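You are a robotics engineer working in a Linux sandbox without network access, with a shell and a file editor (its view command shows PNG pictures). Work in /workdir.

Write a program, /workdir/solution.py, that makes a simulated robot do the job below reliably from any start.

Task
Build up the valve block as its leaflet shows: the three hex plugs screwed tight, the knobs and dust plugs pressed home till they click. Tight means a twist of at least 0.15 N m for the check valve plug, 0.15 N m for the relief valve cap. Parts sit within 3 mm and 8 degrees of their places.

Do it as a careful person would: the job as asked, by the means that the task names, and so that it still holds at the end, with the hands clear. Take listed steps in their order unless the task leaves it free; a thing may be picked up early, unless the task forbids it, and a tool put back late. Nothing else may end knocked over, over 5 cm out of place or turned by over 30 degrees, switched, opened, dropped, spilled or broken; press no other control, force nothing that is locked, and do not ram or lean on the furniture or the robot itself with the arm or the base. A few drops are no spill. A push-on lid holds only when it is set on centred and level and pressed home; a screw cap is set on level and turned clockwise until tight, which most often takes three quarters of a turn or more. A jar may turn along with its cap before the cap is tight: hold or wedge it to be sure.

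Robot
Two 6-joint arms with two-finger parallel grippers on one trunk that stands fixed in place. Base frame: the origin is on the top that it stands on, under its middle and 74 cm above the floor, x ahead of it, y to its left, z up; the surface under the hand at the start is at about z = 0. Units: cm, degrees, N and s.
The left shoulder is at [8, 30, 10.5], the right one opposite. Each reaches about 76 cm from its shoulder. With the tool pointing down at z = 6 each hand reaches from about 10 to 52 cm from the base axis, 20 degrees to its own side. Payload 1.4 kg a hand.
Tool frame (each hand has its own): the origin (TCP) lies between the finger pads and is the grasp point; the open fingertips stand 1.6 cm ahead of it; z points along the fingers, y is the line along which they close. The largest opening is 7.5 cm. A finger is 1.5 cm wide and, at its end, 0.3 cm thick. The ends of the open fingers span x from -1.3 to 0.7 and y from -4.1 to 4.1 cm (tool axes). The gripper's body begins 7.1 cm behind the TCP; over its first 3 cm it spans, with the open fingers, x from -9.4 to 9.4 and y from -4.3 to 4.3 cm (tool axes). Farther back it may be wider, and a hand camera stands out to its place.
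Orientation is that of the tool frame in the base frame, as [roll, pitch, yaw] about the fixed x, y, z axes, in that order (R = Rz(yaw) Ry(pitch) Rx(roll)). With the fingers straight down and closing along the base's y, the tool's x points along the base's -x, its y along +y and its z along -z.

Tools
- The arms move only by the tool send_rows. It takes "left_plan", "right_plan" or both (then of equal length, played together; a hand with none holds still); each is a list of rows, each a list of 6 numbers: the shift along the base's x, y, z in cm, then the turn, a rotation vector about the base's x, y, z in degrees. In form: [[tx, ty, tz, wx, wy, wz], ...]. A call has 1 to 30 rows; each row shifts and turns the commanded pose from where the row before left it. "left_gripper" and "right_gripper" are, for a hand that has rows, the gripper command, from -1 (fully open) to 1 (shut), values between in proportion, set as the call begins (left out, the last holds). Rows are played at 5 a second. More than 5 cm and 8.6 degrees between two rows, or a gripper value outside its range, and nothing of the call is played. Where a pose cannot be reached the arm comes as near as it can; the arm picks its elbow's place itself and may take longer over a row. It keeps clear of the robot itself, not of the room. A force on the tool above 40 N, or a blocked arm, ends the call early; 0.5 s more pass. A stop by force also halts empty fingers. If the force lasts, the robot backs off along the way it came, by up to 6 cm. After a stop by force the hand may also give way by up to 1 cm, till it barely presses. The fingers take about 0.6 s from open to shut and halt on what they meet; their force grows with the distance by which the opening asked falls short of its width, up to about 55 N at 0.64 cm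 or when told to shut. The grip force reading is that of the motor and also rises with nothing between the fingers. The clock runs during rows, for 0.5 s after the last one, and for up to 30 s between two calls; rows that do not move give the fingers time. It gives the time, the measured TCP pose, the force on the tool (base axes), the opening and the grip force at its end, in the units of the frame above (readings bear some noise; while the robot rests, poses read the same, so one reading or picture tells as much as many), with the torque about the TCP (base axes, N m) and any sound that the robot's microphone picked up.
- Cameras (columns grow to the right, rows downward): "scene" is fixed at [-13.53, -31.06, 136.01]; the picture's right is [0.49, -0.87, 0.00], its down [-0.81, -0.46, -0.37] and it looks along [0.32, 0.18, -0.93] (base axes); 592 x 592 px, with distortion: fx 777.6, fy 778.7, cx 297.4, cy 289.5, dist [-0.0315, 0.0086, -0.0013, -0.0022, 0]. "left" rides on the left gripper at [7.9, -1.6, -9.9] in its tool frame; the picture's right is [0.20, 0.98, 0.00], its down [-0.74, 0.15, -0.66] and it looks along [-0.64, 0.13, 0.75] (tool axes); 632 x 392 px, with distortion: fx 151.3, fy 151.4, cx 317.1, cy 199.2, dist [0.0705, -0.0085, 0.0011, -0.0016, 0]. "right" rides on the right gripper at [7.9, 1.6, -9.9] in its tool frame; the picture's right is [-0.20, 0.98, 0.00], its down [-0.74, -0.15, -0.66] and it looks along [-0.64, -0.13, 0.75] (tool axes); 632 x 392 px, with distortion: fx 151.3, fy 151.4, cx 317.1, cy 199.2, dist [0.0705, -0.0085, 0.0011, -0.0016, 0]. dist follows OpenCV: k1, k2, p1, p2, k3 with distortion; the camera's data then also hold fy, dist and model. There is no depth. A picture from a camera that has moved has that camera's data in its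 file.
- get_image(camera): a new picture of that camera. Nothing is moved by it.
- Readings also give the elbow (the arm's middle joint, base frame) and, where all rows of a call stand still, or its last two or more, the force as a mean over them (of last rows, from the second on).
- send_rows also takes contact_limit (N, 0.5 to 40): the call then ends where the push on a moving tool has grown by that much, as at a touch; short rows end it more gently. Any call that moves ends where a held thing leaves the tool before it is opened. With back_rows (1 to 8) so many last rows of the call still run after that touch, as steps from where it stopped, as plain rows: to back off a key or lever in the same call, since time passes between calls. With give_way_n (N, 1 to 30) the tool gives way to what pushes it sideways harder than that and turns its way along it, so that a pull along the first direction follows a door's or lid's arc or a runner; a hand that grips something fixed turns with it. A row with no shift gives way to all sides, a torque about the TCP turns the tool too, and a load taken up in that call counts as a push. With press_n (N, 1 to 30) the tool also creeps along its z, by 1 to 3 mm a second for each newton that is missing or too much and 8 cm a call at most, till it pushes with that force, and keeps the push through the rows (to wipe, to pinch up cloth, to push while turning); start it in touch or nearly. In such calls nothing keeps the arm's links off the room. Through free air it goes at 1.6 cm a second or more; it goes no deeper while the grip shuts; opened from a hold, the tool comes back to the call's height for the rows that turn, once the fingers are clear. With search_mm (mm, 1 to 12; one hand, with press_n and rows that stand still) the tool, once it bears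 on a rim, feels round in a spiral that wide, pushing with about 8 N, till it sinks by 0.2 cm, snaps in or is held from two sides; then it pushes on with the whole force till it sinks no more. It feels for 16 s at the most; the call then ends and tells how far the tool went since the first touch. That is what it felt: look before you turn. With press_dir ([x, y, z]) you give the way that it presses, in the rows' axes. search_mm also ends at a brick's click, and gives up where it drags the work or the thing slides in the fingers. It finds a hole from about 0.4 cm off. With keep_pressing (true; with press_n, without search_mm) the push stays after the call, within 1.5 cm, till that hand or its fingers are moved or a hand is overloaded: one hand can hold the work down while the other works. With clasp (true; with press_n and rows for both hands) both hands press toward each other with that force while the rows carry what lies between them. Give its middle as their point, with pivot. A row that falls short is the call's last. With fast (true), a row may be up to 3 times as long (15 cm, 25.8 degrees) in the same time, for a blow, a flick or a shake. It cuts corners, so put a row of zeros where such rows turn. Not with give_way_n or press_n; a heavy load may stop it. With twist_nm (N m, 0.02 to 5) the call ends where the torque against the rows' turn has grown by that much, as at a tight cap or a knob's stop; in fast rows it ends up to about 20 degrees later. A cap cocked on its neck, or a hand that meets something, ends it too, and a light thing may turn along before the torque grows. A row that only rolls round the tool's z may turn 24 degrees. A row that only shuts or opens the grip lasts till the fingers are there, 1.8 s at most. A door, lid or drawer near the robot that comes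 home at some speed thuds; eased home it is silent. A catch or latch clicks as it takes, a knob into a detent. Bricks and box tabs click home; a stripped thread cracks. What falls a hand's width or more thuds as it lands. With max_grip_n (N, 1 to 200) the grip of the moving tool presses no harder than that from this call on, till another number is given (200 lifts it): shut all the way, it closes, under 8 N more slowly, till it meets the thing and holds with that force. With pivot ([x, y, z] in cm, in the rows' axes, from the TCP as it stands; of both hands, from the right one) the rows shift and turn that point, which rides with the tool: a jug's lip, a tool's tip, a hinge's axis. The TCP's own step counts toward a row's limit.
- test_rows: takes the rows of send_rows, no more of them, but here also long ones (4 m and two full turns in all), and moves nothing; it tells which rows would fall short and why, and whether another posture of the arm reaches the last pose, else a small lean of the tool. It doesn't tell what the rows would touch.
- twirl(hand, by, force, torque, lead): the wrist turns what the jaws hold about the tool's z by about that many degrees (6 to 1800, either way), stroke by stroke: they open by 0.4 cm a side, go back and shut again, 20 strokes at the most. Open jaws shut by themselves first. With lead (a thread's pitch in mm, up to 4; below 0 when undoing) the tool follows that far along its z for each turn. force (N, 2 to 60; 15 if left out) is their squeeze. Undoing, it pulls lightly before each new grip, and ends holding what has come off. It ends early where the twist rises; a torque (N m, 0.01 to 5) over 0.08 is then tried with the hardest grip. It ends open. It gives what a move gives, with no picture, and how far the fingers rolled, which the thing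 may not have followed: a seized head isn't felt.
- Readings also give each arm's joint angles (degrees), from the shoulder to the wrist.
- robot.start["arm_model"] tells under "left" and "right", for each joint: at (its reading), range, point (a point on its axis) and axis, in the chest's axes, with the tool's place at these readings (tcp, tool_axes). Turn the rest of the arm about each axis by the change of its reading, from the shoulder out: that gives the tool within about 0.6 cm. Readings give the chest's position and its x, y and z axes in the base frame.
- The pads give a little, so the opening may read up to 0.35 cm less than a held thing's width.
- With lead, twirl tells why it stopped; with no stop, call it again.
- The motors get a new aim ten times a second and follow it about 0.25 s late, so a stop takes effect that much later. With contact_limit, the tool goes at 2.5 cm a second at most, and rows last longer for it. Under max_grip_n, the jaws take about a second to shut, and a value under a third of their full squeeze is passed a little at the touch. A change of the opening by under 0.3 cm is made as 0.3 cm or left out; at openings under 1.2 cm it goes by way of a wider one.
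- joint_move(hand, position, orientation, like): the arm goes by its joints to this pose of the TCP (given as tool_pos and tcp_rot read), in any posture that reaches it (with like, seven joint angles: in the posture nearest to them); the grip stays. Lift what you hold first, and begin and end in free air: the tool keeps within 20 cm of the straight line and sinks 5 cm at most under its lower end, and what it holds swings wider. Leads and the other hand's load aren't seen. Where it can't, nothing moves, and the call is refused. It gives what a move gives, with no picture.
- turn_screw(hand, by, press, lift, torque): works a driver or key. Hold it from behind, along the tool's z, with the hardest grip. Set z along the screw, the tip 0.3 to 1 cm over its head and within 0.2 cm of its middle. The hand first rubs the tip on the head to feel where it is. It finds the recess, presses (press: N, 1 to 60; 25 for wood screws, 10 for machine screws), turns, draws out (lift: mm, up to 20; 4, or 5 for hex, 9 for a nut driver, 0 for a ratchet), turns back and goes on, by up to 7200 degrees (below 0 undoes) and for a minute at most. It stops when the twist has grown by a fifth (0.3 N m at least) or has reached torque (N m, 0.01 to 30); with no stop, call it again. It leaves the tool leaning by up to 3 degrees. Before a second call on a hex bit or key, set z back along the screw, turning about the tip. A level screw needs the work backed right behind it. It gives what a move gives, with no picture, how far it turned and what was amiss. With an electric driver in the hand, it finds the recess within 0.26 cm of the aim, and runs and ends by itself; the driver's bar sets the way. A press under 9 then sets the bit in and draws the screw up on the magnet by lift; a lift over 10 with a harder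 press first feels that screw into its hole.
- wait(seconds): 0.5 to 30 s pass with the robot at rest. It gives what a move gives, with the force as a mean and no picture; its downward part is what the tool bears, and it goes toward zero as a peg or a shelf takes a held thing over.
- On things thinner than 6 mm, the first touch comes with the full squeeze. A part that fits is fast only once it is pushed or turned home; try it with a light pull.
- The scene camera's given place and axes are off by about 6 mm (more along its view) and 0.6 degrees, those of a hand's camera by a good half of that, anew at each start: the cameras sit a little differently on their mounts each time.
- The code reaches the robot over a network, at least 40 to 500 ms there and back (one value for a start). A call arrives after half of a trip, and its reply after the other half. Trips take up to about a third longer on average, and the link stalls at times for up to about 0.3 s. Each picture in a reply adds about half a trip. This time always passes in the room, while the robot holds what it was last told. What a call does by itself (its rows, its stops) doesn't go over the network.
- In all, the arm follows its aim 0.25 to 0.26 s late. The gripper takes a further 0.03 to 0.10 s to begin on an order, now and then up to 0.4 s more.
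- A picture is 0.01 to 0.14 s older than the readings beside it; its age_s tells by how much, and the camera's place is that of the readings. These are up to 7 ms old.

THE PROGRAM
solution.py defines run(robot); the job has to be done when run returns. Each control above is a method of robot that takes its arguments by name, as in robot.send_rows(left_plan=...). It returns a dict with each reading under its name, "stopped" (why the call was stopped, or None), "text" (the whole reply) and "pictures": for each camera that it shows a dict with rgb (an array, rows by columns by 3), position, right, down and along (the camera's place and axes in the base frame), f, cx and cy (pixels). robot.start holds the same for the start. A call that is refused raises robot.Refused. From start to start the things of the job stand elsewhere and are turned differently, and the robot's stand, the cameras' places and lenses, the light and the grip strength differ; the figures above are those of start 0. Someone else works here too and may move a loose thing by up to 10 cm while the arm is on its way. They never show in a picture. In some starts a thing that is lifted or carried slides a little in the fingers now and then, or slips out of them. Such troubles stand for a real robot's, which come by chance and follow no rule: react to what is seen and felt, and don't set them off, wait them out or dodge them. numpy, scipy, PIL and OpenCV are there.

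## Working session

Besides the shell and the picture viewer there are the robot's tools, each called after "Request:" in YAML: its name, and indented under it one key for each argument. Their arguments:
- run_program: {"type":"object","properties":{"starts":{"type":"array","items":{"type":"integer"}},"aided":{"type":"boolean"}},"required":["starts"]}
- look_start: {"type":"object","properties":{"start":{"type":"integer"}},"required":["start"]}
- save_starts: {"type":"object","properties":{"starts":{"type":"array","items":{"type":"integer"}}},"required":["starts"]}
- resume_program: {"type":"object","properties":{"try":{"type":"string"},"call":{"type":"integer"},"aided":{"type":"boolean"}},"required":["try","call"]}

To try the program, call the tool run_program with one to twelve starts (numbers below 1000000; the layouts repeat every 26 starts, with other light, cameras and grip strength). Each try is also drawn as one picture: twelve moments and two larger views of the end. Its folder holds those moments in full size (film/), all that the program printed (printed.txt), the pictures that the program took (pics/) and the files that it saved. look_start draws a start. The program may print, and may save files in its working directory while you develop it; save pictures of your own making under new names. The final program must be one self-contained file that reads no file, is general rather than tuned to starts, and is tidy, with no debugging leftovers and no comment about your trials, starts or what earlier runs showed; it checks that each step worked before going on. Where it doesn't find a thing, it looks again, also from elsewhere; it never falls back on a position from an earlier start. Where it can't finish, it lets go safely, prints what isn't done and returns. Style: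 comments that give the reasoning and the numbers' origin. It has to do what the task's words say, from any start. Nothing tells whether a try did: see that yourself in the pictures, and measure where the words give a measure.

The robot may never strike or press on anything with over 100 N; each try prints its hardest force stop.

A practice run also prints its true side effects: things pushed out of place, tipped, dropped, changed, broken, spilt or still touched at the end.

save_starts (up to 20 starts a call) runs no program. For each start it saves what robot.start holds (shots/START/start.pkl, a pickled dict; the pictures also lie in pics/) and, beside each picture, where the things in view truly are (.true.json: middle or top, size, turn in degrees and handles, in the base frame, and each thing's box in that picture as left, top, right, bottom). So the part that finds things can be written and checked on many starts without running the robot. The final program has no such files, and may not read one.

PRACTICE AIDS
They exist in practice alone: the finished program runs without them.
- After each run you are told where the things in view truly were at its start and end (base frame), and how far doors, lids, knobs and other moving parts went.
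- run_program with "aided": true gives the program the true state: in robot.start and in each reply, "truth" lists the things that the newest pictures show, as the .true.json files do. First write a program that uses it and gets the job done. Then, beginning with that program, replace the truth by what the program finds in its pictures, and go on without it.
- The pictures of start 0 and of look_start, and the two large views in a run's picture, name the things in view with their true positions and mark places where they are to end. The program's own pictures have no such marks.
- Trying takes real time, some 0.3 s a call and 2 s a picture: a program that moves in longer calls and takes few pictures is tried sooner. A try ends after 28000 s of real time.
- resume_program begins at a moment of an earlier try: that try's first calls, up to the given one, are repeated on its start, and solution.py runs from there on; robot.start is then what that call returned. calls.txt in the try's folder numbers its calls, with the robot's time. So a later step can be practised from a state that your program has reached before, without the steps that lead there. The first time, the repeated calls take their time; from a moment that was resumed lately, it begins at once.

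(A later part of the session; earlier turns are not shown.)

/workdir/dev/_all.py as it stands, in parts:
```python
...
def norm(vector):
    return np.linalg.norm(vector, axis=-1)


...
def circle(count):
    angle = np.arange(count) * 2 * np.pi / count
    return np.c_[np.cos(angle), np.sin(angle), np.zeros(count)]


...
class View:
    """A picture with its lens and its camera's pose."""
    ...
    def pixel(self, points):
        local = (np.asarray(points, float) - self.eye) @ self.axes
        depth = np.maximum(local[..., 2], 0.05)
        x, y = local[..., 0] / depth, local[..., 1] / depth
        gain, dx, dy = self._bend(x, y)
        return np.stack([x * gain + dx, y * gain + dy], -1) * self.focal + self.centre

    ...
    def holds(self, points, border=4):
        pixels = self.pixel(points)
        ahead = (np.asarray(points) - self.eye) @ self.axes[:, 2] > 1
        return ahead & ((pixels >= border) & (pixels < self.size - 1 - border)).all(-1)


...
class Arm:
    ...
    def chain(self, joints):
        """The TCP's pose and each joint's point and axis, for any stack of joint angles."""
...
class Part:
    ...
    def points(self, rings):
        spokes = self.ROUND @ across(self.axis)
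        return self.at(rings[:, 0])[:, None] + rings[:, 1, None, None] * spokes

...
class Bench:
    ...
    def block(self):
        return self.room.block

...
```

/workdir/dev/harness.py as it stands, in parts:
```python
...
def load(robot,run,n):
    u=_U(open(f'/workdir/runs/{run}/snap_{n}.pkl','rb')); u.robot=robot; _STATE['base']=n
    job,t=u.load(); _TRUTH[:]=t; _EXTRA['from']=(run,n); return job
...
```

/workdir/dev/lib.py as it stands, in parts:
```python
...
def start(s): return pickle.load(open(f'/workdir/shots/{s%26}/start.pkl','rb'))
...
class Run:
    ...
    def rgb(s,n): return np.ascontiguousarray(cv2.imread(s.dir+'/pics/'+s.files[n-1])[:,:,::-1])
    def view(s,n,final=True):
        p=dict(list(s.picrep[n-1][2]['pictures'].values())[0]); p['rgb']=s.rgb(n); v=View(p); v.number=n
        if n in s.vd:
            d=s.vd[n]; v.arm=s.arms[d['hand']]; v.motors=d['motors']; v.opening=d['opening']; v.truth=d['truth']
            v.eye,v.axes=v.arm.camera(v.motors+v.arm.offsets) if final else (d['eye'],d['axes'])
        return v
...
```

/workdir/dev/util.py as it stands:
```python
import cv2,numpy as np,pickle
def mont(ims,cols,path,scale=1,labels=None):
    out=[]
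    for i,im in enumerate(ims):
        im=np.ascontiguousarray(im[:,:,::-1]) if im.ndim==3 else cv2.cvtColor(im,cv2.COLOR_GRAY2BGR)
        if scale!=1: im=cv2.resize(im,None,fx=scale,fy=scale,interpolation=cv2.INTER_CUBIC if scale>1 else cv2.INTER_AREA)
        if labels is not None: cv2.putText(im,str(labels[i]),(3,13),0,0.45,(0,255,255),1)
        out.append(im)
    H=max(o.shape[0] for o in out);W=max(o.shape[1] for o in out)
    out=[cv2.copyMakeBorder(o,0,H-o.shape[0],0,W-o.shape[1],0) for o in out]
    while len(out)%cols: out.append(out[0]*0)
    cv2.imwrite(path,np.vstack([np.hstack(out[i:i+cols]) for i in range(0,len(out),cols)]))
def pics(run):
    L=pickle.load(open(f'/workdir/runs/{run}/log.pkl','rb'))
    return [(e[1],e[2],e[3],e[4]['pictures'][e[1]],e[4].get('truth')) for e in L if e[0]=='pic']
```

View /workdir/runs/029_start105/film.png

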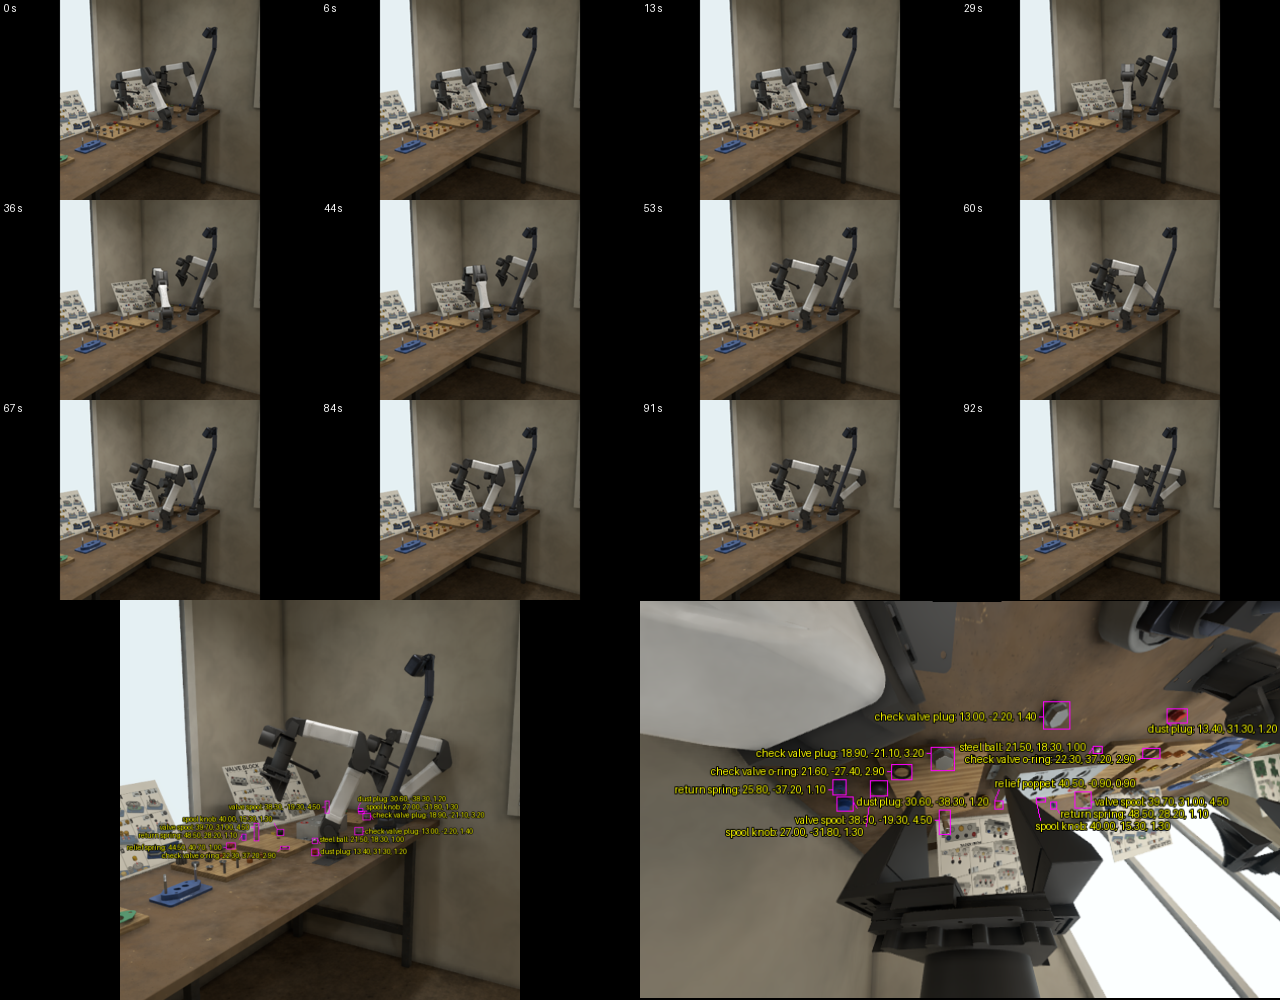

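```bash
cd /workdir/dev; cat lib.py | head -80; python - <<'P'
from lib import *
r=Run((29,105))
for e in r.log[-3:]:
    print({k:v for k,v in e.items() if k!='args'} if isinstance(e,dict) else str(e)[:1500])
P
```

```text
import glob,sys
_src=''.join(open(f).read()+'\n\n' for f in sorted(glob.glob('/workdir/src/*.py')))
open('/workdir/dev/_all.py','w').write(_src)
from _all import *
from util import mont,pics
import pickle
np.set_printoptions(linewidth=200,suppress=True,precision=2)
def start(s): return pickle.load(open(f'/workdir/shots/{s%26}/start.pkl','rb'))
def rpy(a): return Rotation.from_euler('xyz',a,degrees=True).as_matrix()
import os
class Run:
    def __init__(s,name):
        if isinstance(name,tuple): name=f'{name[0]:03d}_start{name[1]}'
        s.name=name; s.dir=f'/workdir/runs/{name}'; s.__dict__.update(pickle.load(open(s.dir+'/log.pkl','rb')))
        s.files=[f for f in sorted(os.listdir(s.dir+'/pics'),key=lambda f:int(f.split('_')[0])) if f.endswith('.png') and not f.startswith('000_')]
        s.picrep=[e for e in s.log if e[0]=='get_image']; s.files=s.files[len(s.files)-len(s.picrep):]
        e=s.extra
        while 'from' in e:
            d=pickle.load(open(f"/workdir/runs/{e['from'][0]}/log.pkl",'rb')); s.start=d['start']; e=d['extra']
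        s.arms={h:Arm(s,h) for h in('left','right')}
        for h,t in s.extra.get('tint',{}).items(): s.arms[h].tint=t
        if 'offsets' in s.extra:
            for h,a in s.arms.items(): a.offsets=s.extra['offsets'][h]; a.mount=s.extra['mount'][h]; a.shift=s.extra.get('shift',{}).get(h,np.zeros(3))
            s.block=Block(*s.extra['block'])
        s.vd={v['number']:v for v in s.views}
    def rgb(s,n): return np.ascontiguousarray(cv2.imread(s.dir+'/pics/'+s.files[n-1])[:,:,::-1])
    def view(s,n,final=True):
        p=dict(list(s.picrep[n-1][2]['pictures'].values())[0]); p['rgb']=s.rgb(n); v=View(p); v.number=n
        if n in s.vd:
            d=s.vd[n]; v.arm=s.arms[d['hand']]; v.motors=d['motors']; v.opening=d['opening']; v.truth=d['truth']
            v.eye,v.axes=v.arm.camera(v.motors+v.arm.offsets) if final else (d['eye'],d['axes'])
        return v
def crop(v,p,half=2.6,size=110,up=UP):
    """virtual pinhole view centred on p, world-up upright"""
    z=unit(p-v.eye); x=unit(np.cross(z,up)); y=np.cross(z,x); g=np.linspace(-half,half,size)
    P=p+g[None,:,None]*x+g[:,None,None]*y; px=v.pixel(P).astype(np.float32)
    return cv2.remap(v.rgb,px[...,0],px[...,1],cv2.INTER_CUBIC)
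def things(r):
    T=[]
    for d in r.views:
        for t in (d['truth'] or []):
            if not any(t['name']==u['name'] and norm(np.array(t['centre'])-u['centre'])<1 for u in T): T.append(t)
    return T
def bench(r):
    """Bench with the run's final calibration and all views furnished"""
    b=Bench.__new__(Bench); b.arms=list(r.arms.values()); b.room=Room(b.arms); b.room.block=r.block; b.views=[]; b.able=b.arms
    for n,d in r.vd.items():
        last=[e for e in r.log[:d['call']] if 'left_tool_pos' in e[2]]
        for a in b.arms:
            if last: a.read(last[-1][2])
        b.views.append(b.furnish(r.view(n)))
    for a in b.arms: a.tint=bench_tint([v for v in b.views if v.arm is a],r.block)
    return b
RUNS=[(9,4),(9,12)]+[(10,s) for s in (26,34,41,43,45,50)]
class _NoRobot:
    def test_rows(s,**k): return {'text':'ok'}
def snapshot(run,n,cls=None):
    import _all
    class U(pickle.Unpickler):
        def persistent_load(s,p):
            if p[0]=='robot': return _NoRobot()
            if p[0]=='kind': return next(k for k in KINDS if k.name==p[1])
            return getattr(_all,p[1])
    job,t=U(open(f'/workdir/runs/{run}/snap_{n}.pkl','rb')).load()
    return job,t
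def show(patch,part,size=150):
    """picture+overlay | colour | edges"""
    im=patch.cut(patch.view.rgb).astype(np.float32); im=np.clip(im*min(150/np.median(im),2.0),0,255); e=patch.clues(part.kind)/patch.step**2
    z=lambda a:cv2.resize(np.clip(a,0,255).astype(np.uint8),(size,size),interpolation=cv2.INTER_CUBIC)
    d=cv2.resize(patch.drawing(part,part.kind.pieces),(size,size),interpolation=cv2.INTER_LINEAR); ed=cv2.Canny((d*100).astype(np.uint8),60,100)>0
    a=z(im); o=a.copy(); o[ed]=(0,255,0)
    c=z(np.dstack([(e[...,0]+part.kind.faint)*255]*2+[(e[...,0]+part.kind.faint)*255*patch.known])); g=z(np.dstack([np.hypot(e[...,1],e[...,2])*255]*3))
    return [a,o,c,g]
_B={}
def scene(rn):
    if rn not in _B:
        r=Run(rn); b=bench(r); V=[v for v in b.views if v.opening>7 and v.eye[2]>14]; find_furniture(b.room,V); _B[rn]=(r,b,V,Finder(b.room))
    return _B[rn]
('send_rows', {'right_gripper': -1.0, 'right_plan': [[1.5494, -0.7317, -0.1591, 0.6565, -3.2073, -4.3299], [1.547, -0.8116, -0.0643, 0.6639, -3.1461, -4.3021], [1.5159, -0.9265, 0.0274, 0.6712, -3.15, -4.2529], [1.4721, -1.0393, 0.1184, 0.676, -3.1582, -4.1969], [1.4161, -1.1485, 0.2083, 0.6777, -3.1703, -4.1343], [0.0, 0.0, 0.0, 0.0, 0.0, 0.0], [0.0, 0.0, 0.0, 0.0, 0.0, 0.0], [0.0, 0.0, 0.0, 0.0, 0.0, 0.0], [0.0, 0.0, 0.0, 0.0, 0.0, 0.0]]}, {'stopped': None, 'text': "time: 86.6\nleft_tool_pos: [21.68, 40.25, 22.86]\nleft_tcp_rot: [176.6, 25.3, -150.8]\nleft_wrist_force: [0.3, -0.3, 1.4]\nleft_mean force: [0.75, 0.06, 0.75]\nleft_torque: [0.06, 0.03, 0.0]\nleft_width: 7.5\nleft_grasp_force: 0.1\nleft_joint angles: [-30.3, -26.1, 0.0, 100.8, 79.9, 93.0, -1.0]\nleft_elbow: [-2.3, 25.08, 34.19]\nright_tool_pos: [38.99, -31.21, 12.66]\nright_tcp_rot: [167.6, 1.7, 96.0]\nright_wrist_force: [1.3, 0.2, 0.5]\nright_mean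 force: [1.73, 0.05, 0.73]\nright_torque: [-0.03, 0.06, 0.06]\nright_width: 7.49\nright_grasp_force: 0.0\nright_joint angles: [-10.4, 3.3, 0.0, 101.8, 62.5, 88.1, 73.6]\nright_elbow: [9.5, -30.6, 36.93]\nright joints allow a turn about the tool's z of: [40.0, -200.0]\nchest position: [0.01, -0.0, 10.5]\nchest axes: [[1.0, 0.0, 0.0], [0.0, 1.0, 0.0], [0.0, 0.0, 1.0]]", 'time': 86.6, 'left_tool_pos': [21.68, 40.25, 22.86], 'left_tcp_rot': [176.6, 25.3, -150.8], 'left_wrist_force': [0.3, -0.3, 1.4], 'left_mean force': [0.75, 0.06, 0.75], 'left_torque': [0.06, 0.03, 0.0], 
('get_image', {'camera': 'right'}, {'stopped': None, 'text': 'taken', 'taken': '', 'truth': [{'name': 'check spring', 'centre': [40.2, 19.7, 1.0], 'size': [1.8, 1.7, 2.0], 'yaw': -162.0, 'tilt': 0, 'foot_top_z': [0.0, 2.0]}, {'name': 'check valve o-ring', 'centre': [22.3, 37.2, 2.9], 'size': [3.3, 3.3, 0.6], 'yaw': -90.0, 'tilt': 0, 'foot_top_z': [2.6, 3.2]}, {'name': 'return spring', 'centre': [48.5, 28.2, 1.1], 'size': [1.4, 1.4, 2.2], 'yaw': -3.0, 'tilt': 0, 'foot_top_z': [0.0, 2.2]}, {'name': 'valve spool', 'centre': [39.7, 31.0, 4.5], 'size': [1.6, 1.6, 7.7], 'yaw': -90.0, 'tilt': 0, 'foot_top_z': [0.6, 8.3]}, {'name': 'steel ball', 'centre': [21.5, 18.3, 1.0], 'size': [1.9, 1.9, 1.9], 'yaw': -49.0, 'tilt': 0, 'foot_top_z': [0.0, 1.9]}, {'name': 'check spring', 'centre': [39.0, -27.1, 2.8], 'size': [1.8, 1.7, 2.0], 'yaw': 141.0, 'tilt': 0, 'foot_top_z': [1.8, 3.8]}, {'name': 'check valve o-ring', 'centre': [21.6, -27.4, 2.9], 'size': [3.3, 3.3, 0.6], 'yaw': -84.0, 'tilt': 0, 'foot_top_z': [2.6, 3.2]}, {'name': 'return spring', 'centre': [25.8, -37.2, 1.1], 'size': [1.4, 1.4, 2.2], 'yaw': 1.0, 'tilt': 0, 'foot_top_z': [0.0, 2.2]}, {'name': 'valve spool', 'centre': [38.3, -19.3, 4.5], 'size': [1.6, 1.6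, 7.7], 'yaw': -84.0, 'tilt': 0, 'foot_top_z': [0.6, 8.3]}, {'name': 'relief poppet', 'centre': [40.5, -0.9, 0.9], 'size': [2.3, 2.3, 1.8], 'yaw': -11.0, 'tilt': 0, 'foot_top_z': [0.0, 1.8]}, {'name': 'relief spring', 'centre': [44.5, 40.7, 1.0], 'size': [2.2, 2.1, 2.7], 'yaw
('send_rows', {'right_gripper': -1.0, 'right_plan': [[-2.2261, 1.9453, 0.6121, -0.4538, 1.0953, 8.3499], [-1.574, 1.2251, 0.6078, -0.3026, -0.4062, 5.904], [-1.6243, 1.1036, 0.5378, -0.307, -0.4572, 5.9004], [-1.6629, 0.9806, 0.4674, -0.3082, -0.5089, 5.8963], [-1.6898, 0.8571, 0.397, -0.3062, -0.5611, 5.8917], [-1.705, 0.7343, 0.3267, -0.301, -0.6136, 5.8867], [-1.709, 0.6132, 0.2567, -0.2926, -0.6663, 5.8811], [-1.702, 0.4947, 0.1873, -0.2809, -0.719, 5.875], [-1.6845, 0.3799, 0.1188, -0.2659, -0.7715, 5.8685], [-1.6569, 0.2695, 0.0512, -0.2476, -0.8236, 5.8614], [-1.62, 0.1645, -0.0151, -0.2261, -0.8753, 5.8539], [-1.5744, 0.0656, -0.08, -0.2014, -0.9262, 5.8459], [-1.5208, -0.0266, -0.1432, -0.1734, -0.9763, 5.8374], [-1.46, -0.1114, -0.2046, -0.1422, -1.0255, 5.8285], [-1.3928, -0.1883, -0.2639, -0.1078, -1.0734, 5.8191], [-1.3202, -0.2569, -0.321, -0.0704, -1.12, 5.8092], [-1.243, -0.3168, -0.3757, -0.0298, -1.1651, 5.7988], [0.0, 0.0, 0.0, 0.0, 0.0, 0.0], [0.0, 0.0, 0.0, 0.0, 0.0, 0.0], [0.0, 0.0, 0.0, 0.0, 0.0, 0.0], [0.0, 0.0, 0.0, 0.0, 0.0, 0.0]]}, {'stopped': 'stopped in row 19 (right hand): the arm was blocked (forearm on something outside); the commanded pose is now the measured one', 'text': "time: 91.4\nleft_tool_pos: [21.68, 40.25, 22.85]\nleft_tcp_rot: [176.5, 25.3, -150.8]\nleft_wrist_force: [0.5, 0.3, 0.7]\nleft_mean force: [0.46, -0.12, 0.42]\nleft_torque: [0.02, -0.03, 0.0]\nleft_width: 7.5\nleft_grasp_force: 0.0\nleft_joint angles: [-30.3, -26.1, 0.0, 10
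```

```bash
cd /workdir; cat dev/harness.py dev/job.py | cut -c1-220
```

```text
# ---- dev harness (not part of the final program)
import pickle as _pickle, traceback as _tb, time as _time, os as _os
np.set_printoptions(linewidth=200,suppress=True,precision=2)
_LOG=[]; _NOTES=[]; _STATE={'calls':0,'pics':0,'truth':None,'time':0}
def note(*a):
    _NOTES.append(f"[{_STATE['calls']} p{_STATE['pics']} {_STATE['time']:.0f}s] "+' '.join(str(np.round(x,2)) if isinstance(x,(float,np.floating,np.ndarray)) else str(x) for x in a))
class Recorder:
    def __init__(s,r): s._r=r; s.start=r.start; s.Refused=r.Refused
    def __getattr__(s,name):
        if name.startswith('_'): raise AttributeError(name)
        f=getattr(s._r,name)
        def call(**k):
            r=f(**k); _STATE['calls']+=1
            q=dict(r); q['pictures']={c:{a:b for a,b in p.items() if a!='rgb'} for c,p in r.get('pictures',{}).items()}
            if name=='get_image': _STATE['pics']+=1
            if r.get('truth'): _STATE['truth']=r['truth']
            _STATE['time']=r.get('time',_STATE['time']) or _STATE['time']
            _LOG.append((name,k,q)); return r
        return call
_VIEWS=[]
_picture=Arm.picture
def _pic(self):
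    v=_picture(self); v.number=_STATE['pics']
    _VIEWS.append(dict(number=v.number,call=_STATE['calls'],hand=self.hand,motors=v.motors.copy(),opening=v.opening,offsets=self.offsets.copy(),mount=self.mount.copy(),eye=v.eye.copy(),axes=v.axes.copy(),truth=_LOG[-1][2
    return v
Arm.picture=_pic
_EXTRA={}
def _finish(robot):
    st={k:v for k,v in robot.start.items()}
    _pickle.dump(dict(start=st,log=_LOG,views=_VIEWS,extra=_EXTRA),open('log.pkl','wb'))
    open('notes.txt','w').write('\n'.join(_NOTES)+'\n')
def run(robot):
    r=Recorder(robot); t=_time.process_time()
    try: _main(r)
    except Exception: print(_tb.format_exc()[-1500:]); note(_tb.format_exc())
    print('calls',_STATE['calls'],'pics',_STATE['pics'],'cpu',round(_time.process_time()-t))
    _finish(robot)
_follow=Arm.follow
def _fol(self,path,*a,**k):
    q0=self.joints.copy(); r=_follow(self,path,*a,**k); g=np.asarray(path)[-1]
    _EXTRA.setdefault('moves',[]).append((self.hand,_STATE['calls'],q0,np.asarray(path).copy(),self.joints.copy(),self.leads.copy(),k.get('rest',2)))
    return r
Arm.follow=_fol
# ---- snapshots for resume_program
import types as _types
_ZS={}
class _Z:
    def __init__(s,a): s.b=cv2.imencode('.png',a)[1] if a.ndim==2 else cv2.imencode('.jpg',a,[cv2.IMWRITE_JPEG_QUALITY,97,cv2.IMWRITE_JPEG_SAMPLING_FACTOR,cv2.IMWRITE_JPEG_SAMPLING_FACTOR_444])[1]
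class _P(_pickle.Pickler):
    def persistent_id(s,o):
        if isinstance(o,Recorder): return ('robot',)
        if isinstance(o,Kind): return ('kind',o.name)
        if isinstance(o,type) and globals().get(o.__name__) is o and o.__module__==Kind.__module__: return ('cls',o.__name__)
    def reducer_override(s,o):
        if isinstance(o,_Z): return (cv2.imdecode,(o.b,-1))
        if type(o).__module__==Kind.__module__ and hasattr(o,'__dict__') and not isinstance(o,(type,_types.FunctionType,Exception)):
            d=dict(o.__dict__)
            if isinstance(o,View):
                d['cache']={}
                for key in ('rgb','hidden'):
                    if key in d and not isinstance(d[key],_Z): d[key]=_ZS.setdefault(id(d[key]),(d[key],None))[1] or _ZS.__setitem__(id(d[key]),(d[key],_Z(d[key]))) or _ZS[id(d[key])][1]
            import copyreg
            return (copyreg._reconstructor,(type(o),object,None),d)
        return NotImplemented
class _U(_pickle.Unpickler):
    def persistent_load(s,p):
        if p[0]=='robot': return s.robot
        if p[0]=='kind': return next(k for k in KINDS if k.name==p[1])
        return globals()[p[1]]
_SAVED={}
def save(job,tag=''):
    n=_STATE['calls']+_STATE.get('base',0)
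    _P(open(f'snap_{n}.pkl','wb')).dump((job,_TRUTH)); note('SNAP',n,tag)
def load(robot,run,n):
    u=_U(open(f'/workdir/runs/{run}/snap_{n}.pkl','rb')); u.robot=robot; _STATE['base']=n
    job,t=u.load(); _TRUTH[:]=t; _EXTRA['from']=(run,n); return job
_TRUTH=[]
def keep(b):
    _EXTRA.update(block=(*b.block.origin[:2],b.block.heading),offsets={a.hand:a.offsets for a in b.arms},mount={a.hand:a.mount for a in b.arms},shift={a.hand:a.shift for a in b.arms},tint={a.hand:getattr(a,'tint',None) f
def truth_parts(b):
    """parts from the truth of all pictures so far, in my frame"""
    off=b.block.origin-[26.3,round(b.block.origin[1]/5)*5,TOP]; T=[]
    for d in _VIEWS:
        for t in d['truth'] or []:
            if not any(t['name']==u['name'] and norm(np.array(t['centre'])-u['centre'])<1 for u in T): T.append(t)
    return T,off
def true_room(b):
    """fills the room's parts from the saved truth (axes of lying parts from the finder)"""
    old=b.room.parts; b.room.parts=[]
    for t in _TRUTH:
        c=np.array(t['centre']); near=min(old,key=lambda p:norm(p.centre-c))
        ks=[k for k in KINDS if k.name.endswith(t['name'])]
        k=near.kind if near.kind in ks else ks[0]
        b.room.parts.append(Part(k,c,UP if t['tilt']<5 or k is BALL else near.axis))
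# ---- tracing of the real job (dev only)
def _t(p,name,lim=99):
    T=[t for t in (_STATE['truth'] or []) if name.endswith(t['name'])]
    t=min(T,key=lambda t:norm(p-t['centre'])) if T else None
    return t if t is not None and norm(p-t['centre'])<lim else None
def _s(x):
    if isinstance(x,Part): return f"<{x.kind.name} {np.round(x.centre,2)} t{tilt_of(x.axis):.0f} g{x.gain:.1f} m{x.match:.2f}>"
    if isinstance(x,Arm): return x.hand
    if isinstance(x,Seat): return f"[{x.kind.name} {x.bore[1]:+.1f}]"
    if isinstance(x,Grip): return f"grip({x.arm.hand} tilt {tilt_of(-x.axes[:,2]):.0f} op {x.opening:.1f} direct {x.direct} q {np.round(x.joints[0])})"
    if isinstance(x,View): return f"pic{getattr(x,'number','')}"
    if isinstance(x,Kind): return x.name
    if isinstance(x,(tuple,list)): return ' '.join(_s(y) for y in x[:6])
    if isinstance(x,np.ndarray): return str(np.round(x,2)) if x.size<=3 else ''
    return str(x)[:120]
def _trace(cls,name,after=None,before=None,quiet=False):
    f=cls.__dict__.get(name)
    if f is None: return
    def g(self,*a,**k):
        if before: before(self,*a)
        try: r=f(self,*a,**k)
        except Trouble as e:
            if not hasattr(e,'seen'): note('  !!',name,type(e).__name__,e); e.seen=1
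            raise
        x=after(self,r,*a) if after else ''
        if not quiet: note('  '+name,_s(a),'->',_s(r),'|',x if x is not None else '')
        return r
    setattr(cls,name,g)
def _vs(part):
    t=part and _t(part.centre,part.kind.name,12)
    return t and f"truth-belief {np.round(t['centre']-part.centre,2)} tilt {t['tilt']}"
def _held(job,arm,err=0):
    if arm.load is None: return ''
    p,A=arm.pose(); c=arm.load.posed(p,A).centre+err; t=_t(c,arm.load.kind.name,4)
    return f"pic{_STATE['pics']} w {arm.width} "+(f"truth-belief(tool) {np.round((t['centre']-c)@A,2)} tilt {t['tilt']}" if t else '')
_snap=Bench.snap
def _sn(self,arm):
    v=_snap(self,arm); _LASTV[0]=v; d=_VIEWS[-1]
    d.update(load=None if arm.load is None else (arm.load.kind.name,arm.load.centre.copy(),arm.load.axis.copy()),why=[f.name for f in _tb.extract_stack()[-7:-1] if f.name!='g'],
             parts=[(p.kind.name,p.centre.copy(),p.axis.copy(),p.perched) for p in self.room.parts],fitted=[(p.kind.name,p.centre.copy()) for p in self.room.fitted],seat=_STATE.get('seat'))
    return v
Bench.snap=_sn
def _fit0(job,seat):
    _STATE['seat']=(seat.kind.name,seat.bore); note('FIT',_s(seat),'cpu',round(_time.process_time()))
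    if SNAPS: save(job,_s(seat))
def _fit1(job,r,seat):
    t=_t(seat.part().centre,seat.kind.name,5); return f"pic{_STATE['pics']} "+(f"truth {np.round(t['centre']-seat.part().centre,2)} tilt {t['tilt']}" if t else 'no truth')
_trace(Job,'fit',_fit1,_fit0)
_trace(Job,'tighten',lambda j,r,seat:(j.snap(max(j.arms,key=lambda a:norm(a.joints-a.home))) and _fit1(j,r,seat)))
_trace(Job,'is_tight',lambda j,r,arm:(j.twist(arm),arm.width))
def _again(j,arm):
    v=_LASTV[0]; p=_inh(j.finder,arm,v); return f" again {np.round(p.centre-arm.load.centre,2)} m{p.match:.2f} local {np.round(arm.local,2)}"
_inh=Finder.in_hand; _LASTV=[0]
_trace(Job,'hover',lambda j,r,arm,seat:_held(j,arm)+_again(j,arm))
_trace(Handler,'touch'); _trace(Job,'over'); _trace(Job,'centre_ring')
_loc=Finder.locate
def _lo(f,views,part,*a):
    r=_loc(f,views,part,*a)
    if _tb.extract_stack()[-2].name in('take','centre_ring'): note('    look',_s(r),'shift',r and r.centre-part.centre,_vs(r))
    return r
Finder.locate=_lo
_trace(Job,'lower'); _trace(Job,'press_home'); _trace(Job,'recover',before=lambda j,*a:note('  RECOVER'),quiet=True)
_trace(Handler,'plan_grip'); _trace(Handler,'set_down'); _trace(Handler,'search',before=lambda j,*a:note('  SEARCH',_s(a)))
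_trace(Handler,'take',lambda j,r,grip,*a:_held(j,grip.arm)); _trace(Bench,'look_at'); _trace(Bench,'travel',quiet=True); _trace(Handler,'fetch',quiet=True)
_trace(Finder,'recheck',lambda f,r,part,view:_vs(r or part))
_trace(Finder,'in_hand',lambda f,r,arm,view:f"shift {np.round(r.centre-arm.load.centre,2)}")
_trace(Arm,'push',lambda a,r,*x:(a.load.posed(*a.pose()).at(0).round(2).tolist(),a.reply[a.hand+'_wrist_force'],a.reply.get('heard'),a.width))
_h=Job.height
def _hh(arm):
    r=_h(arm); note('    height',r,arm.load.posed(*arm.pose()).at(0),arm.reply[arm.hand+'_wrist_force'],arm.reply.get('heard') or ''); return r
Job.height=staticmethod(_hh)
_send=Arm.send
def _sd(self,*a,**k):
    try: return _send(self,*a,**k)
    finally:
        r=self.reply
        if r['stopped'] and 'torque grew' not in r['stopped'] or 'out of reach' in r['text']: note('    STOP',self.hand,r['stopped'],[l for l in r['text'].split('\n') if 'reach' in l])
        if r.get('heard'): note('    heard',r['heard'])
Arm.send=_sd
SNAPS=True
def _prep(job,r): 
    keep(job); note('block',job.block.origin,'able',[a.hand for a in job.able],'cpu',round(_time.process_time()))
    for p in job.room.parts: note('   ',_s(p))
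_trace(Job,'prepare',_prep,quiet=True)
def _main(robot):
    if 'RESUME' in globals():
        job=load(robot,*RESUME); keep(job)
        try: job.build(); print('built')
        except Trouble as e: print('Not done:',e)
        job.stand_back()
    elif 'MODE' in globals(): MODE(robot)
    else: _run(robot)
```

```bash
cd /workdir/dev; python - <<'P'
from lib import *
r=Run((29,105))
e=r.log[-1][2]
print(e['right_elbow'],e['right_joint angles'],e['right_tool_pos'])
a=r.arms['right']; print(a.limits.tolist(), a.points.round(1).tolist(), a.spindles.round(1).tolist())
print(r.extra.keys())
m=r.extra['moves'][-1]; print(m[2],m[3],m[4])
for q in m[3]: print(a.chain(q)[2].round(1).tolist())
# elbow extremes in all runs relative to block y
import glob,os
rows=[]
for d in sorted(glob.glob('/workdir/runs/0[12]*')):
    if not os.path.exists(d+'/log.pkl'): continue
    try: L=pickle.load(open(d+'/log.pkl','rb'))
    except Exception as ex: continue
    s=int(d.split('start')[1]); Y={0:0,1:5,2:-5,3:0,4:-30,5:0,6:0,7:5,13:-20,14:0,15:-10,20:-10,21:-5,22:-10,23:0,24:-5,25:0}.get(s%26,-10 if 8<=s%26<=12 else 0)
    el=np.array([e[2]['right_elbow'] for e in L['log'] if 'right_elbow' in e[2]])
    ll=np.array([e[2]['left_elbow'] for e in L['log'] if 'left_elbow' in e[2]])
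    if len(el): rows.append((round((el[:,1]-Y).min(),1),el[:,0].min(),ll[:,0].min(),os.path.basename(d)))
for x in sorted(rows)[:8]: print(x)
P
```

```text
[-9.6, -36.01, 29.11] [20.9, -45.3, 0.0, 125.3, 83.5, 78.0, 7.1] [12.83, -23.12, 15.38]
[[-148.0, 173.0], [-88.0, 118.0], [2.0, 175.0], [-88.0, 88.0], [2.0, 178.0], [-118.0, 118.0]] [[6.0, -30.0, 6.4], [8.0, -30.0, 10.5], [19.3, -29.9, 34.4], [44.4, -29.7, 36.5], [48.3, -29.6, 29.1], [44.3, -29.6, 25.6]] [[0.0, 0.0, 1.0], [-0.0, 1.0, 0.0], [-0.0, 1.0, 0.0], [-0.0, 1.0, 0.0], [-1.0, -0.0, 0.0], [-0.0, 0.0, -1.0]]
dict_keys(['moves'])
[-10.38   3.65 101.91  60.05  87.83  70.16] [[ 21.35 -45.71 126.05  81.76  77.39   2.07]] [ 20.71 -44.88 125.45  80.88  77.77   3.79]
[[6.0, -30.0, 6.4], [7.9, -29.3, 10.5], [-9.7, -36.1, 28.9], [11.8, -27.7, 39.0], [17.5, -25.5, 33.1], [14.6, -25.8, 28.6]]
(np.float64(-43.7), np.float64(-9.79), np.float64(-5.0), '028_start110')
(np.float64(-42.5), np.float64(-8.3), np.float64(-16.08), '011_start3')
(np.float64(-42.5), np.float64(-5.4), np.float64(-3.29), '029_start123')
(np.float64(-42.2), np.float64(-7.9), np.float64(-3.6), '029_start109')
(np.float64(-41.0), np.float64(-9.6), np.float64(-2.3), '029_start105')
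(np.float64(-39.5), np.float64(-6.81), np.float64(-3.9), '010_start26')
(np.float64(-37.5), np.float64(-6.99), np.float64(-2.48), '028_start111')
(np.float64(-36.8), np.float64(-3.81), np.float64(-9.5), '027_start3')
```

```bash
cd /workdir; ls runs/029_start105/film runs/029_start105/pics | head -50; cd dev; python - <<'P'
from lib import *
import glob
f=sorted(glob.glob('/workdir/runs/029_start105/film/*'))
ims=[cv2.imread(x)[:,:,::-1] for x in f[-3:]]
print([i.shape for i in ims])
r=Run((29,105))
im=np.hstack([cv2.resize(i,(600,int(600*i.shape[0]/i.shape[1]))) for i in ims if i.shape==ims[0].shape][-2:])
cv2.imwrite('/workdir/v/a.png',im[:,:,::-1])
P
```

```text
runs/029_start105/film:
00_0s.png
01_6s.png
02_13s.png
03_29s.png
04_36s.png
05_44s.png
06_53s.png
07_60s.png
08_67s.png
09_84s.png
10_91s.png
11_92s.png

runs/029_start105/pics:
000_left.json
000_left.png
000_right.json
000_right.png
000_scene.json
000_scene.png
002_left.json
002_left.png
004_left.json
004_left.png
007_left.json
007_left.png
009_right.json
009_right.png
011_right.json
011_right.png
014_right.json
014_right.png
018_left.json
018_left.png
020_left.json
020_left.png
023_left.json
023_left.png
026_left.json
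026_left.png
028_left.json
028_left.png
031_left.json
031_left.png
033_left.json
033_left.png
037_right.json
037_right.png
040_right.json
[(400, 640, 3), (400, 640, 3), (400, 640, 3)]
```

View /workdir/v/a.png

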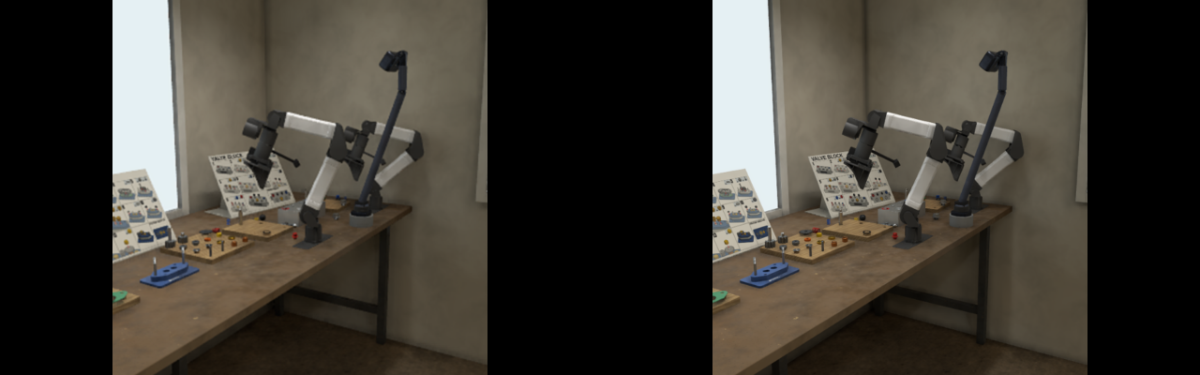

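```bash
cd /workdir/dev; python - <<'P'
from lib import *
r=Run((29,109)); ims=[]
for n,d in r.vd.items():
    if d['hand']=='right' and d['eye'][1]<-27:
        v=r.view(n); im=v.rgb.copy()
        for y,c in ((-44,(255,0,0)),(-47,(0,255,0)),(-50,(0,0,255))):
            P=np.c_[np.linspace(-10,60,71),np.full(71,y+r.block.origin[1]),np.zeros(71)]
            for p,h in zip(v.pixel(P),v.holds(P)):
                if h: cv2.circle(im,(int(p[0]),int(p[1])),1,c,-1)
        ims.append(im)
print(len(ims))
ims=ims[-4:]
cv2.imwrite('/workdir/v/a.png',np.vstack([np.hstack(ims[:2]),np.hstack(ims[-2:])])[:,:,::-1])
P
```

```text
7
```

View /workdir/v/a.png

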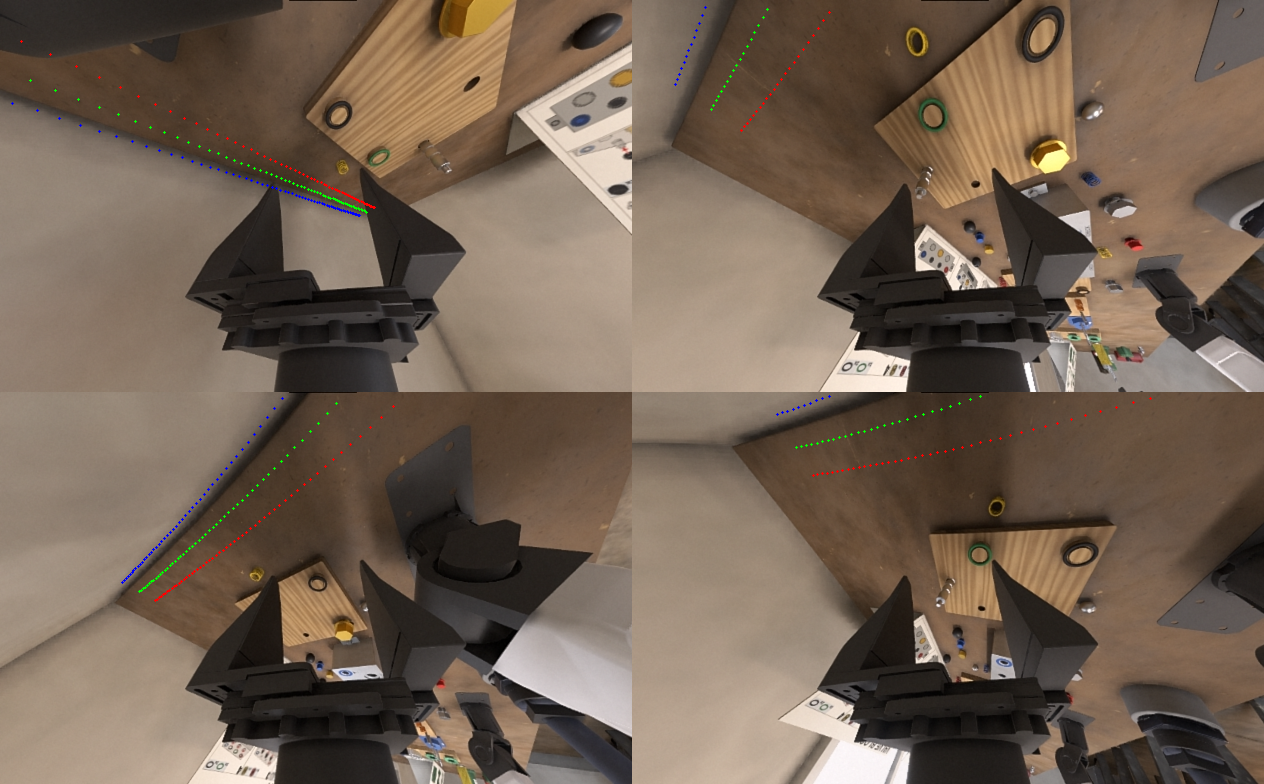

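```bash
cd /workdir/dev; python - <<'P'
from lib import *
r=Run((29,105)); ims=[]
for n,d in r.vd.items():
    if d['hand']=='right' and n>10:
        v=r.view(n,False); im=v.rgb.copy()
        for y,c in ((-44,(255,0,0)),(-47,(0,255,0)),(-50,(0,0,255))):
            P=np.c_[np.linspace(-20,60,81),np.full(81,y+5),np.zeros(81)]
            for p,h in zip(v.pixel(P),v.holds(P)):
                if h: cv2.circle(im,(int(p[0]),int(p[1])),1,c,-1)
        ims.append(im)
print(len(ims), r.start['pictures']['scene']['position'])
ims=ims[-3:]
sc=r.start['pictures']['scene']['rgb']; sc=cv2.resize(sc,(392,392)); sc=np.hstack([sc,np.zeros((392,240,3),np.uint8)])
cv2.imwrite('/workdir/v/a.png',np.vstack([np.hstack(ims[:2]),np.hstack([ims[-1],sc])])[:,:,::-1])
P
```

```text
8 [-83.   184.89  56.43]
```

View /workdir/v/a.png

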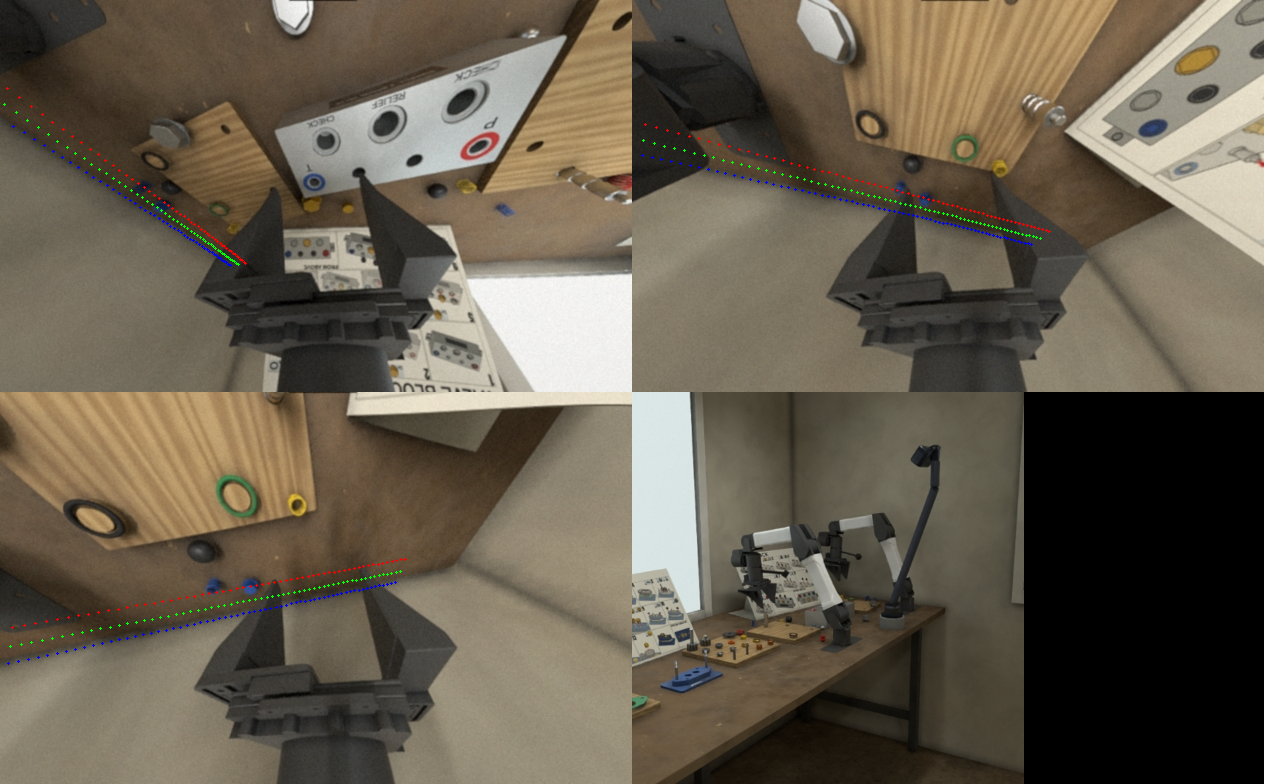

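```bash
cd /workdir/dev; python - <<'P'
from lib import *
import glob,os
for d in sorted(glob.glob('/workdir/runs/0*')):
    if not os.path.exists(d+'/log.pkl'): continue
    try: L=pickle.load(open(d+'/log.pkl','rb'))
    except Exception as ex: continue
    s=int(d.split('start')[1]); Y={0:0,1:5,2:-5,3:0,4:-30,5:0,6:0,7:5,13:-20,14:0,15:-10,20:-10,21:-5,22:-10,23:0,24:-5,25:0}.get(s%26,-10 if 8<=s%26<=12 else 0)
    last=None;k=0
    for i,e in enumerate(L['log']):
        r=e[2]
        if 'right_elbow' not in r: continue
        if r.get('stopped') and ('outside' in r['stopped'] or 'forearm' in r['stopped']): print(os.path.basename(d),i+1,'STOP',r['stopped'][:100],r['right_elbow'],r['left_elbow'],Y)
        el=np.array(r['right_elbow'])
        if el[1]-Y<-39 and (last is None or norm(el-last)>1.5) and k<4: print('  ',os.path.basename(d),i+1,el-[0,Y,0],r['right_joint angles']); last=el;k+=1
P
```

```text
Traceback (most recent call last):
  File "<stdin>", line 9, in <module>
TypeError: list indices must be integers or slices, not str
```

```bash
cd /workdir/dev; python - <<'P'
from lib import *
import glob,os
for d in sorted(glob.glob('/workdir/runs/0*')):
    if not os.path.exists(d+'/log.pkl'): continue
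    try: L=pickle.load(open(d+'/log.pkl','rb'))
    except Exception as ex: continue
    if not isinstance(L,dict) or 'log' not in L: continue
    s=int(d.split('start')[1]); Y={0:0,1:5,2:-5,3:0,4:-30,5:0,6:0,7:5,13:-20,14:0,15:-10,20:-10,21:-5,22:-10,23:0,24:-5,25:0}.get(s%26,-10 if 8<=s%26<=12 else 0)
    last=None;k=0
    for i,e in enumerate(L['log']):
        r=e[2]
        if 'right_elbow' not in r: continue
        if r.get('stopped') and ('outside' in r['stopped'] or 'forearm' in r['stopped']): print(os.path.basename(d),i+1,'STOP',r['stopped'][:100],r['right_elbow'],r['left_elbow'],Y)
        el=np.array(r['right_elbow'])
        if el[1]-Y<-39 and (last is None or norm(el-last)>1.5) and k<4: print('  ',os.path.basename(d),i+1,el-[0,Y,0],r['right_joint angles']); last=el;k+=1
P
```

```text
   010_start26 59 [ -3.59 -39.51  31.8 ] [44.7, -36.0, 0.0, 125.0, 82.4, 82.7, 26.5]
   011_start3 61 [ -5.2  -42.5   28.99] [48.2, -45.4, 0.0, 126.4, 80.4, 80.2, 40.1]
   028_start110 52 [  7.07 -43.69  31.7 ] [94.8, -36.5, 0.0, 130.4, 67.9, 97.6, -70.6]
029_start105 45 STOP stopped in row 19 (right hand): the arm was blocked (forearm on something outside); the commanded po [-9.6, -36.01, 29.11] [-2.3, 25.08, 34.19] 5
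   029_start105 45 [ -9.6  -41.01  29.11] [20.9, -45.3, 0.0, 125.3, 83.5, 78.0, 7.1]
   029_start109 46 [ -1.4  -42.19  31.32] [58.7, -37.9, 0.0, 128.5, 76.8, 84.7, 72.5]
   029_start123 74 [ -5.   -42.51  29.19] [48.7, -44.8, 0.0, 146.3, 50.1, 97.6, -46.2]
```

```bash
cd /workdir/dev; python - <<'P'
from lib import *
r=Run((29,105)); v=View(r.start['pictures']['scene'])
for px in ([577,319],[590,60]):
    ray=v.ray(np.array(px,float)); print(v.eye+ray*(-43-v.eye[1])/ray[1])
e=r.log[-1][2]; print(e['text'][-700:])
P
grep -l "forearm\|outside" /workdir/runs/*/calls.txt | head
```

```text
[-39.36 -43.     6.28]
[-38.26 -43.    78.34]
w: [-2.3, 25.08, 34.19]
right_tool_pos: [12.83, -23.12, 15.38]
right_tcp_rot: [166.1, 14.8, -166.3]
right_wrist_force: [0.6, 0.4, -0.4]
right_mean force: [0.53, -0.42, 1.29]
right_torque: [0.02, 0.0, -0.04]
right_width: 7.49
right_grasp_force: 0.0
right_joint angles: [20.9, -45.3, 0.0, 125.3, 83.5, 78.0, 7.1]
right_elbow: [-9.6, -36.01, 29.11]
right joints allow a turn about the tool's z of: [40.0, -120.0]
the right forearm leant on something, up to 29 N
chest position: [0.01, -0.0, 10.5]
chest axes: [[1.0, 0.0, 0.0], [0.0, 1.0, 0.0], [0.0, 0.0, 1.0]]
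stops so far: 1
stopped in row 19 (right hand): the arm was blocked (forearm on something outside); the commanded pose is now the measured one
```

```bash
cd /workdir/dev; cat > lines.py <<'P'
# unusual lines in the replies of all runs
import glob,os,pickle,re,sys,collections
seen=collections.OrderedDict()
for d in sorted(glob.glob('/workdir/runs/'+(sys.argv[1] if len(sys.argv)>1 else '0')+'*')):
    try: L=pickle.load(open(d+'/log.pkl','rb'))
    except Exception: continue
    if not isinstance(L,dict) or 'log' not in L: continue
    for i,e in enumerate(L['log']):
        if e[0]=='test_rows': continue
        for l in e[2].get('text','').split('\n'):
            if re.match(r'(time|left_|right_|chest|stops so|taken|(left|right) joints allow)',l): continue
            k=re.sub(r'-?[\d.]+','#',l).replace('left','H').replace('right','H')[:110]
            seen.setdefault(k,[]).append((os.path.basename(d),i+1,l))
for k,v in seen.items(): print(len(v),v[-1][:2],v[-1][2][:170])
P
python lines.py
```

```text
50 ('029_start119', 111) right hand out of reach, approached as far as the arm can: row 1 (row 1: the arm would meet the robot's body; short by 0.4 cm and 0.0 degrees)
2 ('022_start3', 26) left hand out of reach, approached as far as the arm can: row 6 (row 6: joint 4 at its end (1 is at the shoulder); short by 0.5 cm and 1.0 degrees)
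19 ('022_start3', 64) stopped in row 3 (right hand): the held thing left the tool; the commanded pose is now the measured one
2 ('018_start3', 75) fingers rolled: 696.0
2 ('018_start3', 75) strokes: 7
4 ('028_start106', 1084) stopped in row 8 (right hand): the torque grew by the amount asked; the commanded pose is now the measured one
2 ('025_start3', 101) the left tool went since the first touch: [0.04, -0.02, -0.01]
9 ('028_start106', 1340) heard: snap
1 ('028_start106', 1314) left hand out of reach, approached as far as the arm can: row 1 (row 1: the arm can't take that pose from this posture; short by 0.0 cm and 3.0 degrees)
4 ('028_start111', 109) stopped in row 8 (left hand): the force on the tool passed its limit at 45 N (the readings are from after the stop); the commanded pose is now the measured one
1 ('028_start110', 510) heard: thud, thud
2 ('029_start113', 275) heard: thud
1 ('029_start105', 45) the right forearm leant on something, up to 29 N
1 ('029_start105', 45) stopped in row 19 (right hand): the arm was blocked (forearm on something outside); the commanded pose is now the measured one
146 ('029_start113', 277) head pan, tilt: [-9.1, 59.2]
```

```bash
cd /workdir/dev; python - <<'P'
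from lib import *
r=Run((29,109)); k=0
for i,e in enumerate(r.log):
    if e[0]=='test_rows' and k<3: print(i+1,e[2]['text'][:900],list(e[2].keys())); k+=1
for s in (113,119):
  r=Run((29,s)); k=0
  for i,e in enumerate(r.log):
    t=e[2].get('text','')
    if e[0]=='send_rows' and 'out of reach' in t and k<3:
        h='left' if 'left_plan' in e[1] else 'right'; k+=1
        m=[m for m in r.extra['moves'] if m[1]>=i+1][0]
        print(s,i+1,h,e[2][h+'_joint angles'],e[2][h+'_tool_pos'],'goal',m[3][-1],len(m[3]))
P
```

```text
83 left hand would fall short: row 3, 4, 5, 6 (row 3: the arm would meet the robot's body; short by 1.1 cm and 3.0 degrees; no clear posture reaches the last pose from here) ['stopped', 'text', 'left hand would fall short', 'truth', 'pictures']
84 left hand would fall short: row 3, 4, 5, 6 (row 3: the arm would meet the robot's body; short by 2.0 cm and 7.0 degrees; no clear posture reaches the last pose from here) ['stopped', 'text', 'left hand would fall short', 'truth', 'pictures']
85 left hand would fall short: row 3, 4, 5, 6 (row 3: the arm would meet the robot's body; short by 3.0 cm and 12.0 degrees; no clear posture reaches the last pose from here) ['stopped', 'text', 'left hand would fall short', 'truth', 'pictures']
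113 152 left [68.4, -48.0, 0.0, 156.7, 23.4, 85.7, -9.2] [13.73, 8.94, 6.65] goal [ 76.55 -52.02 162.18  20.89  87.4   -2.26] 2
113 180 right [-64.6, -40.7, 0.0, 155.6, 19.4, 78.4, -6.9] [18.65, -50.03, 5.9] goal [-75.33 -43.27 160.65  14.64  78.5  -10.19] 2
113 182 right [-69.1, -45.3, 0.0, 155.9, 22.5, 77.8, -7.1] [16.86, -50.1, 6.63] goal [-72.9  -51.06 162.43  20.35  80.3   -8.54] 1
119 111 right [-39.3, -15.3, 0.0, 146.2, 60.4, 87.2, 19.1] [14.21, -33.78, 1.78] goal [-39.58 -14.38 147.13  58.67  85.76  20.19] 1
```

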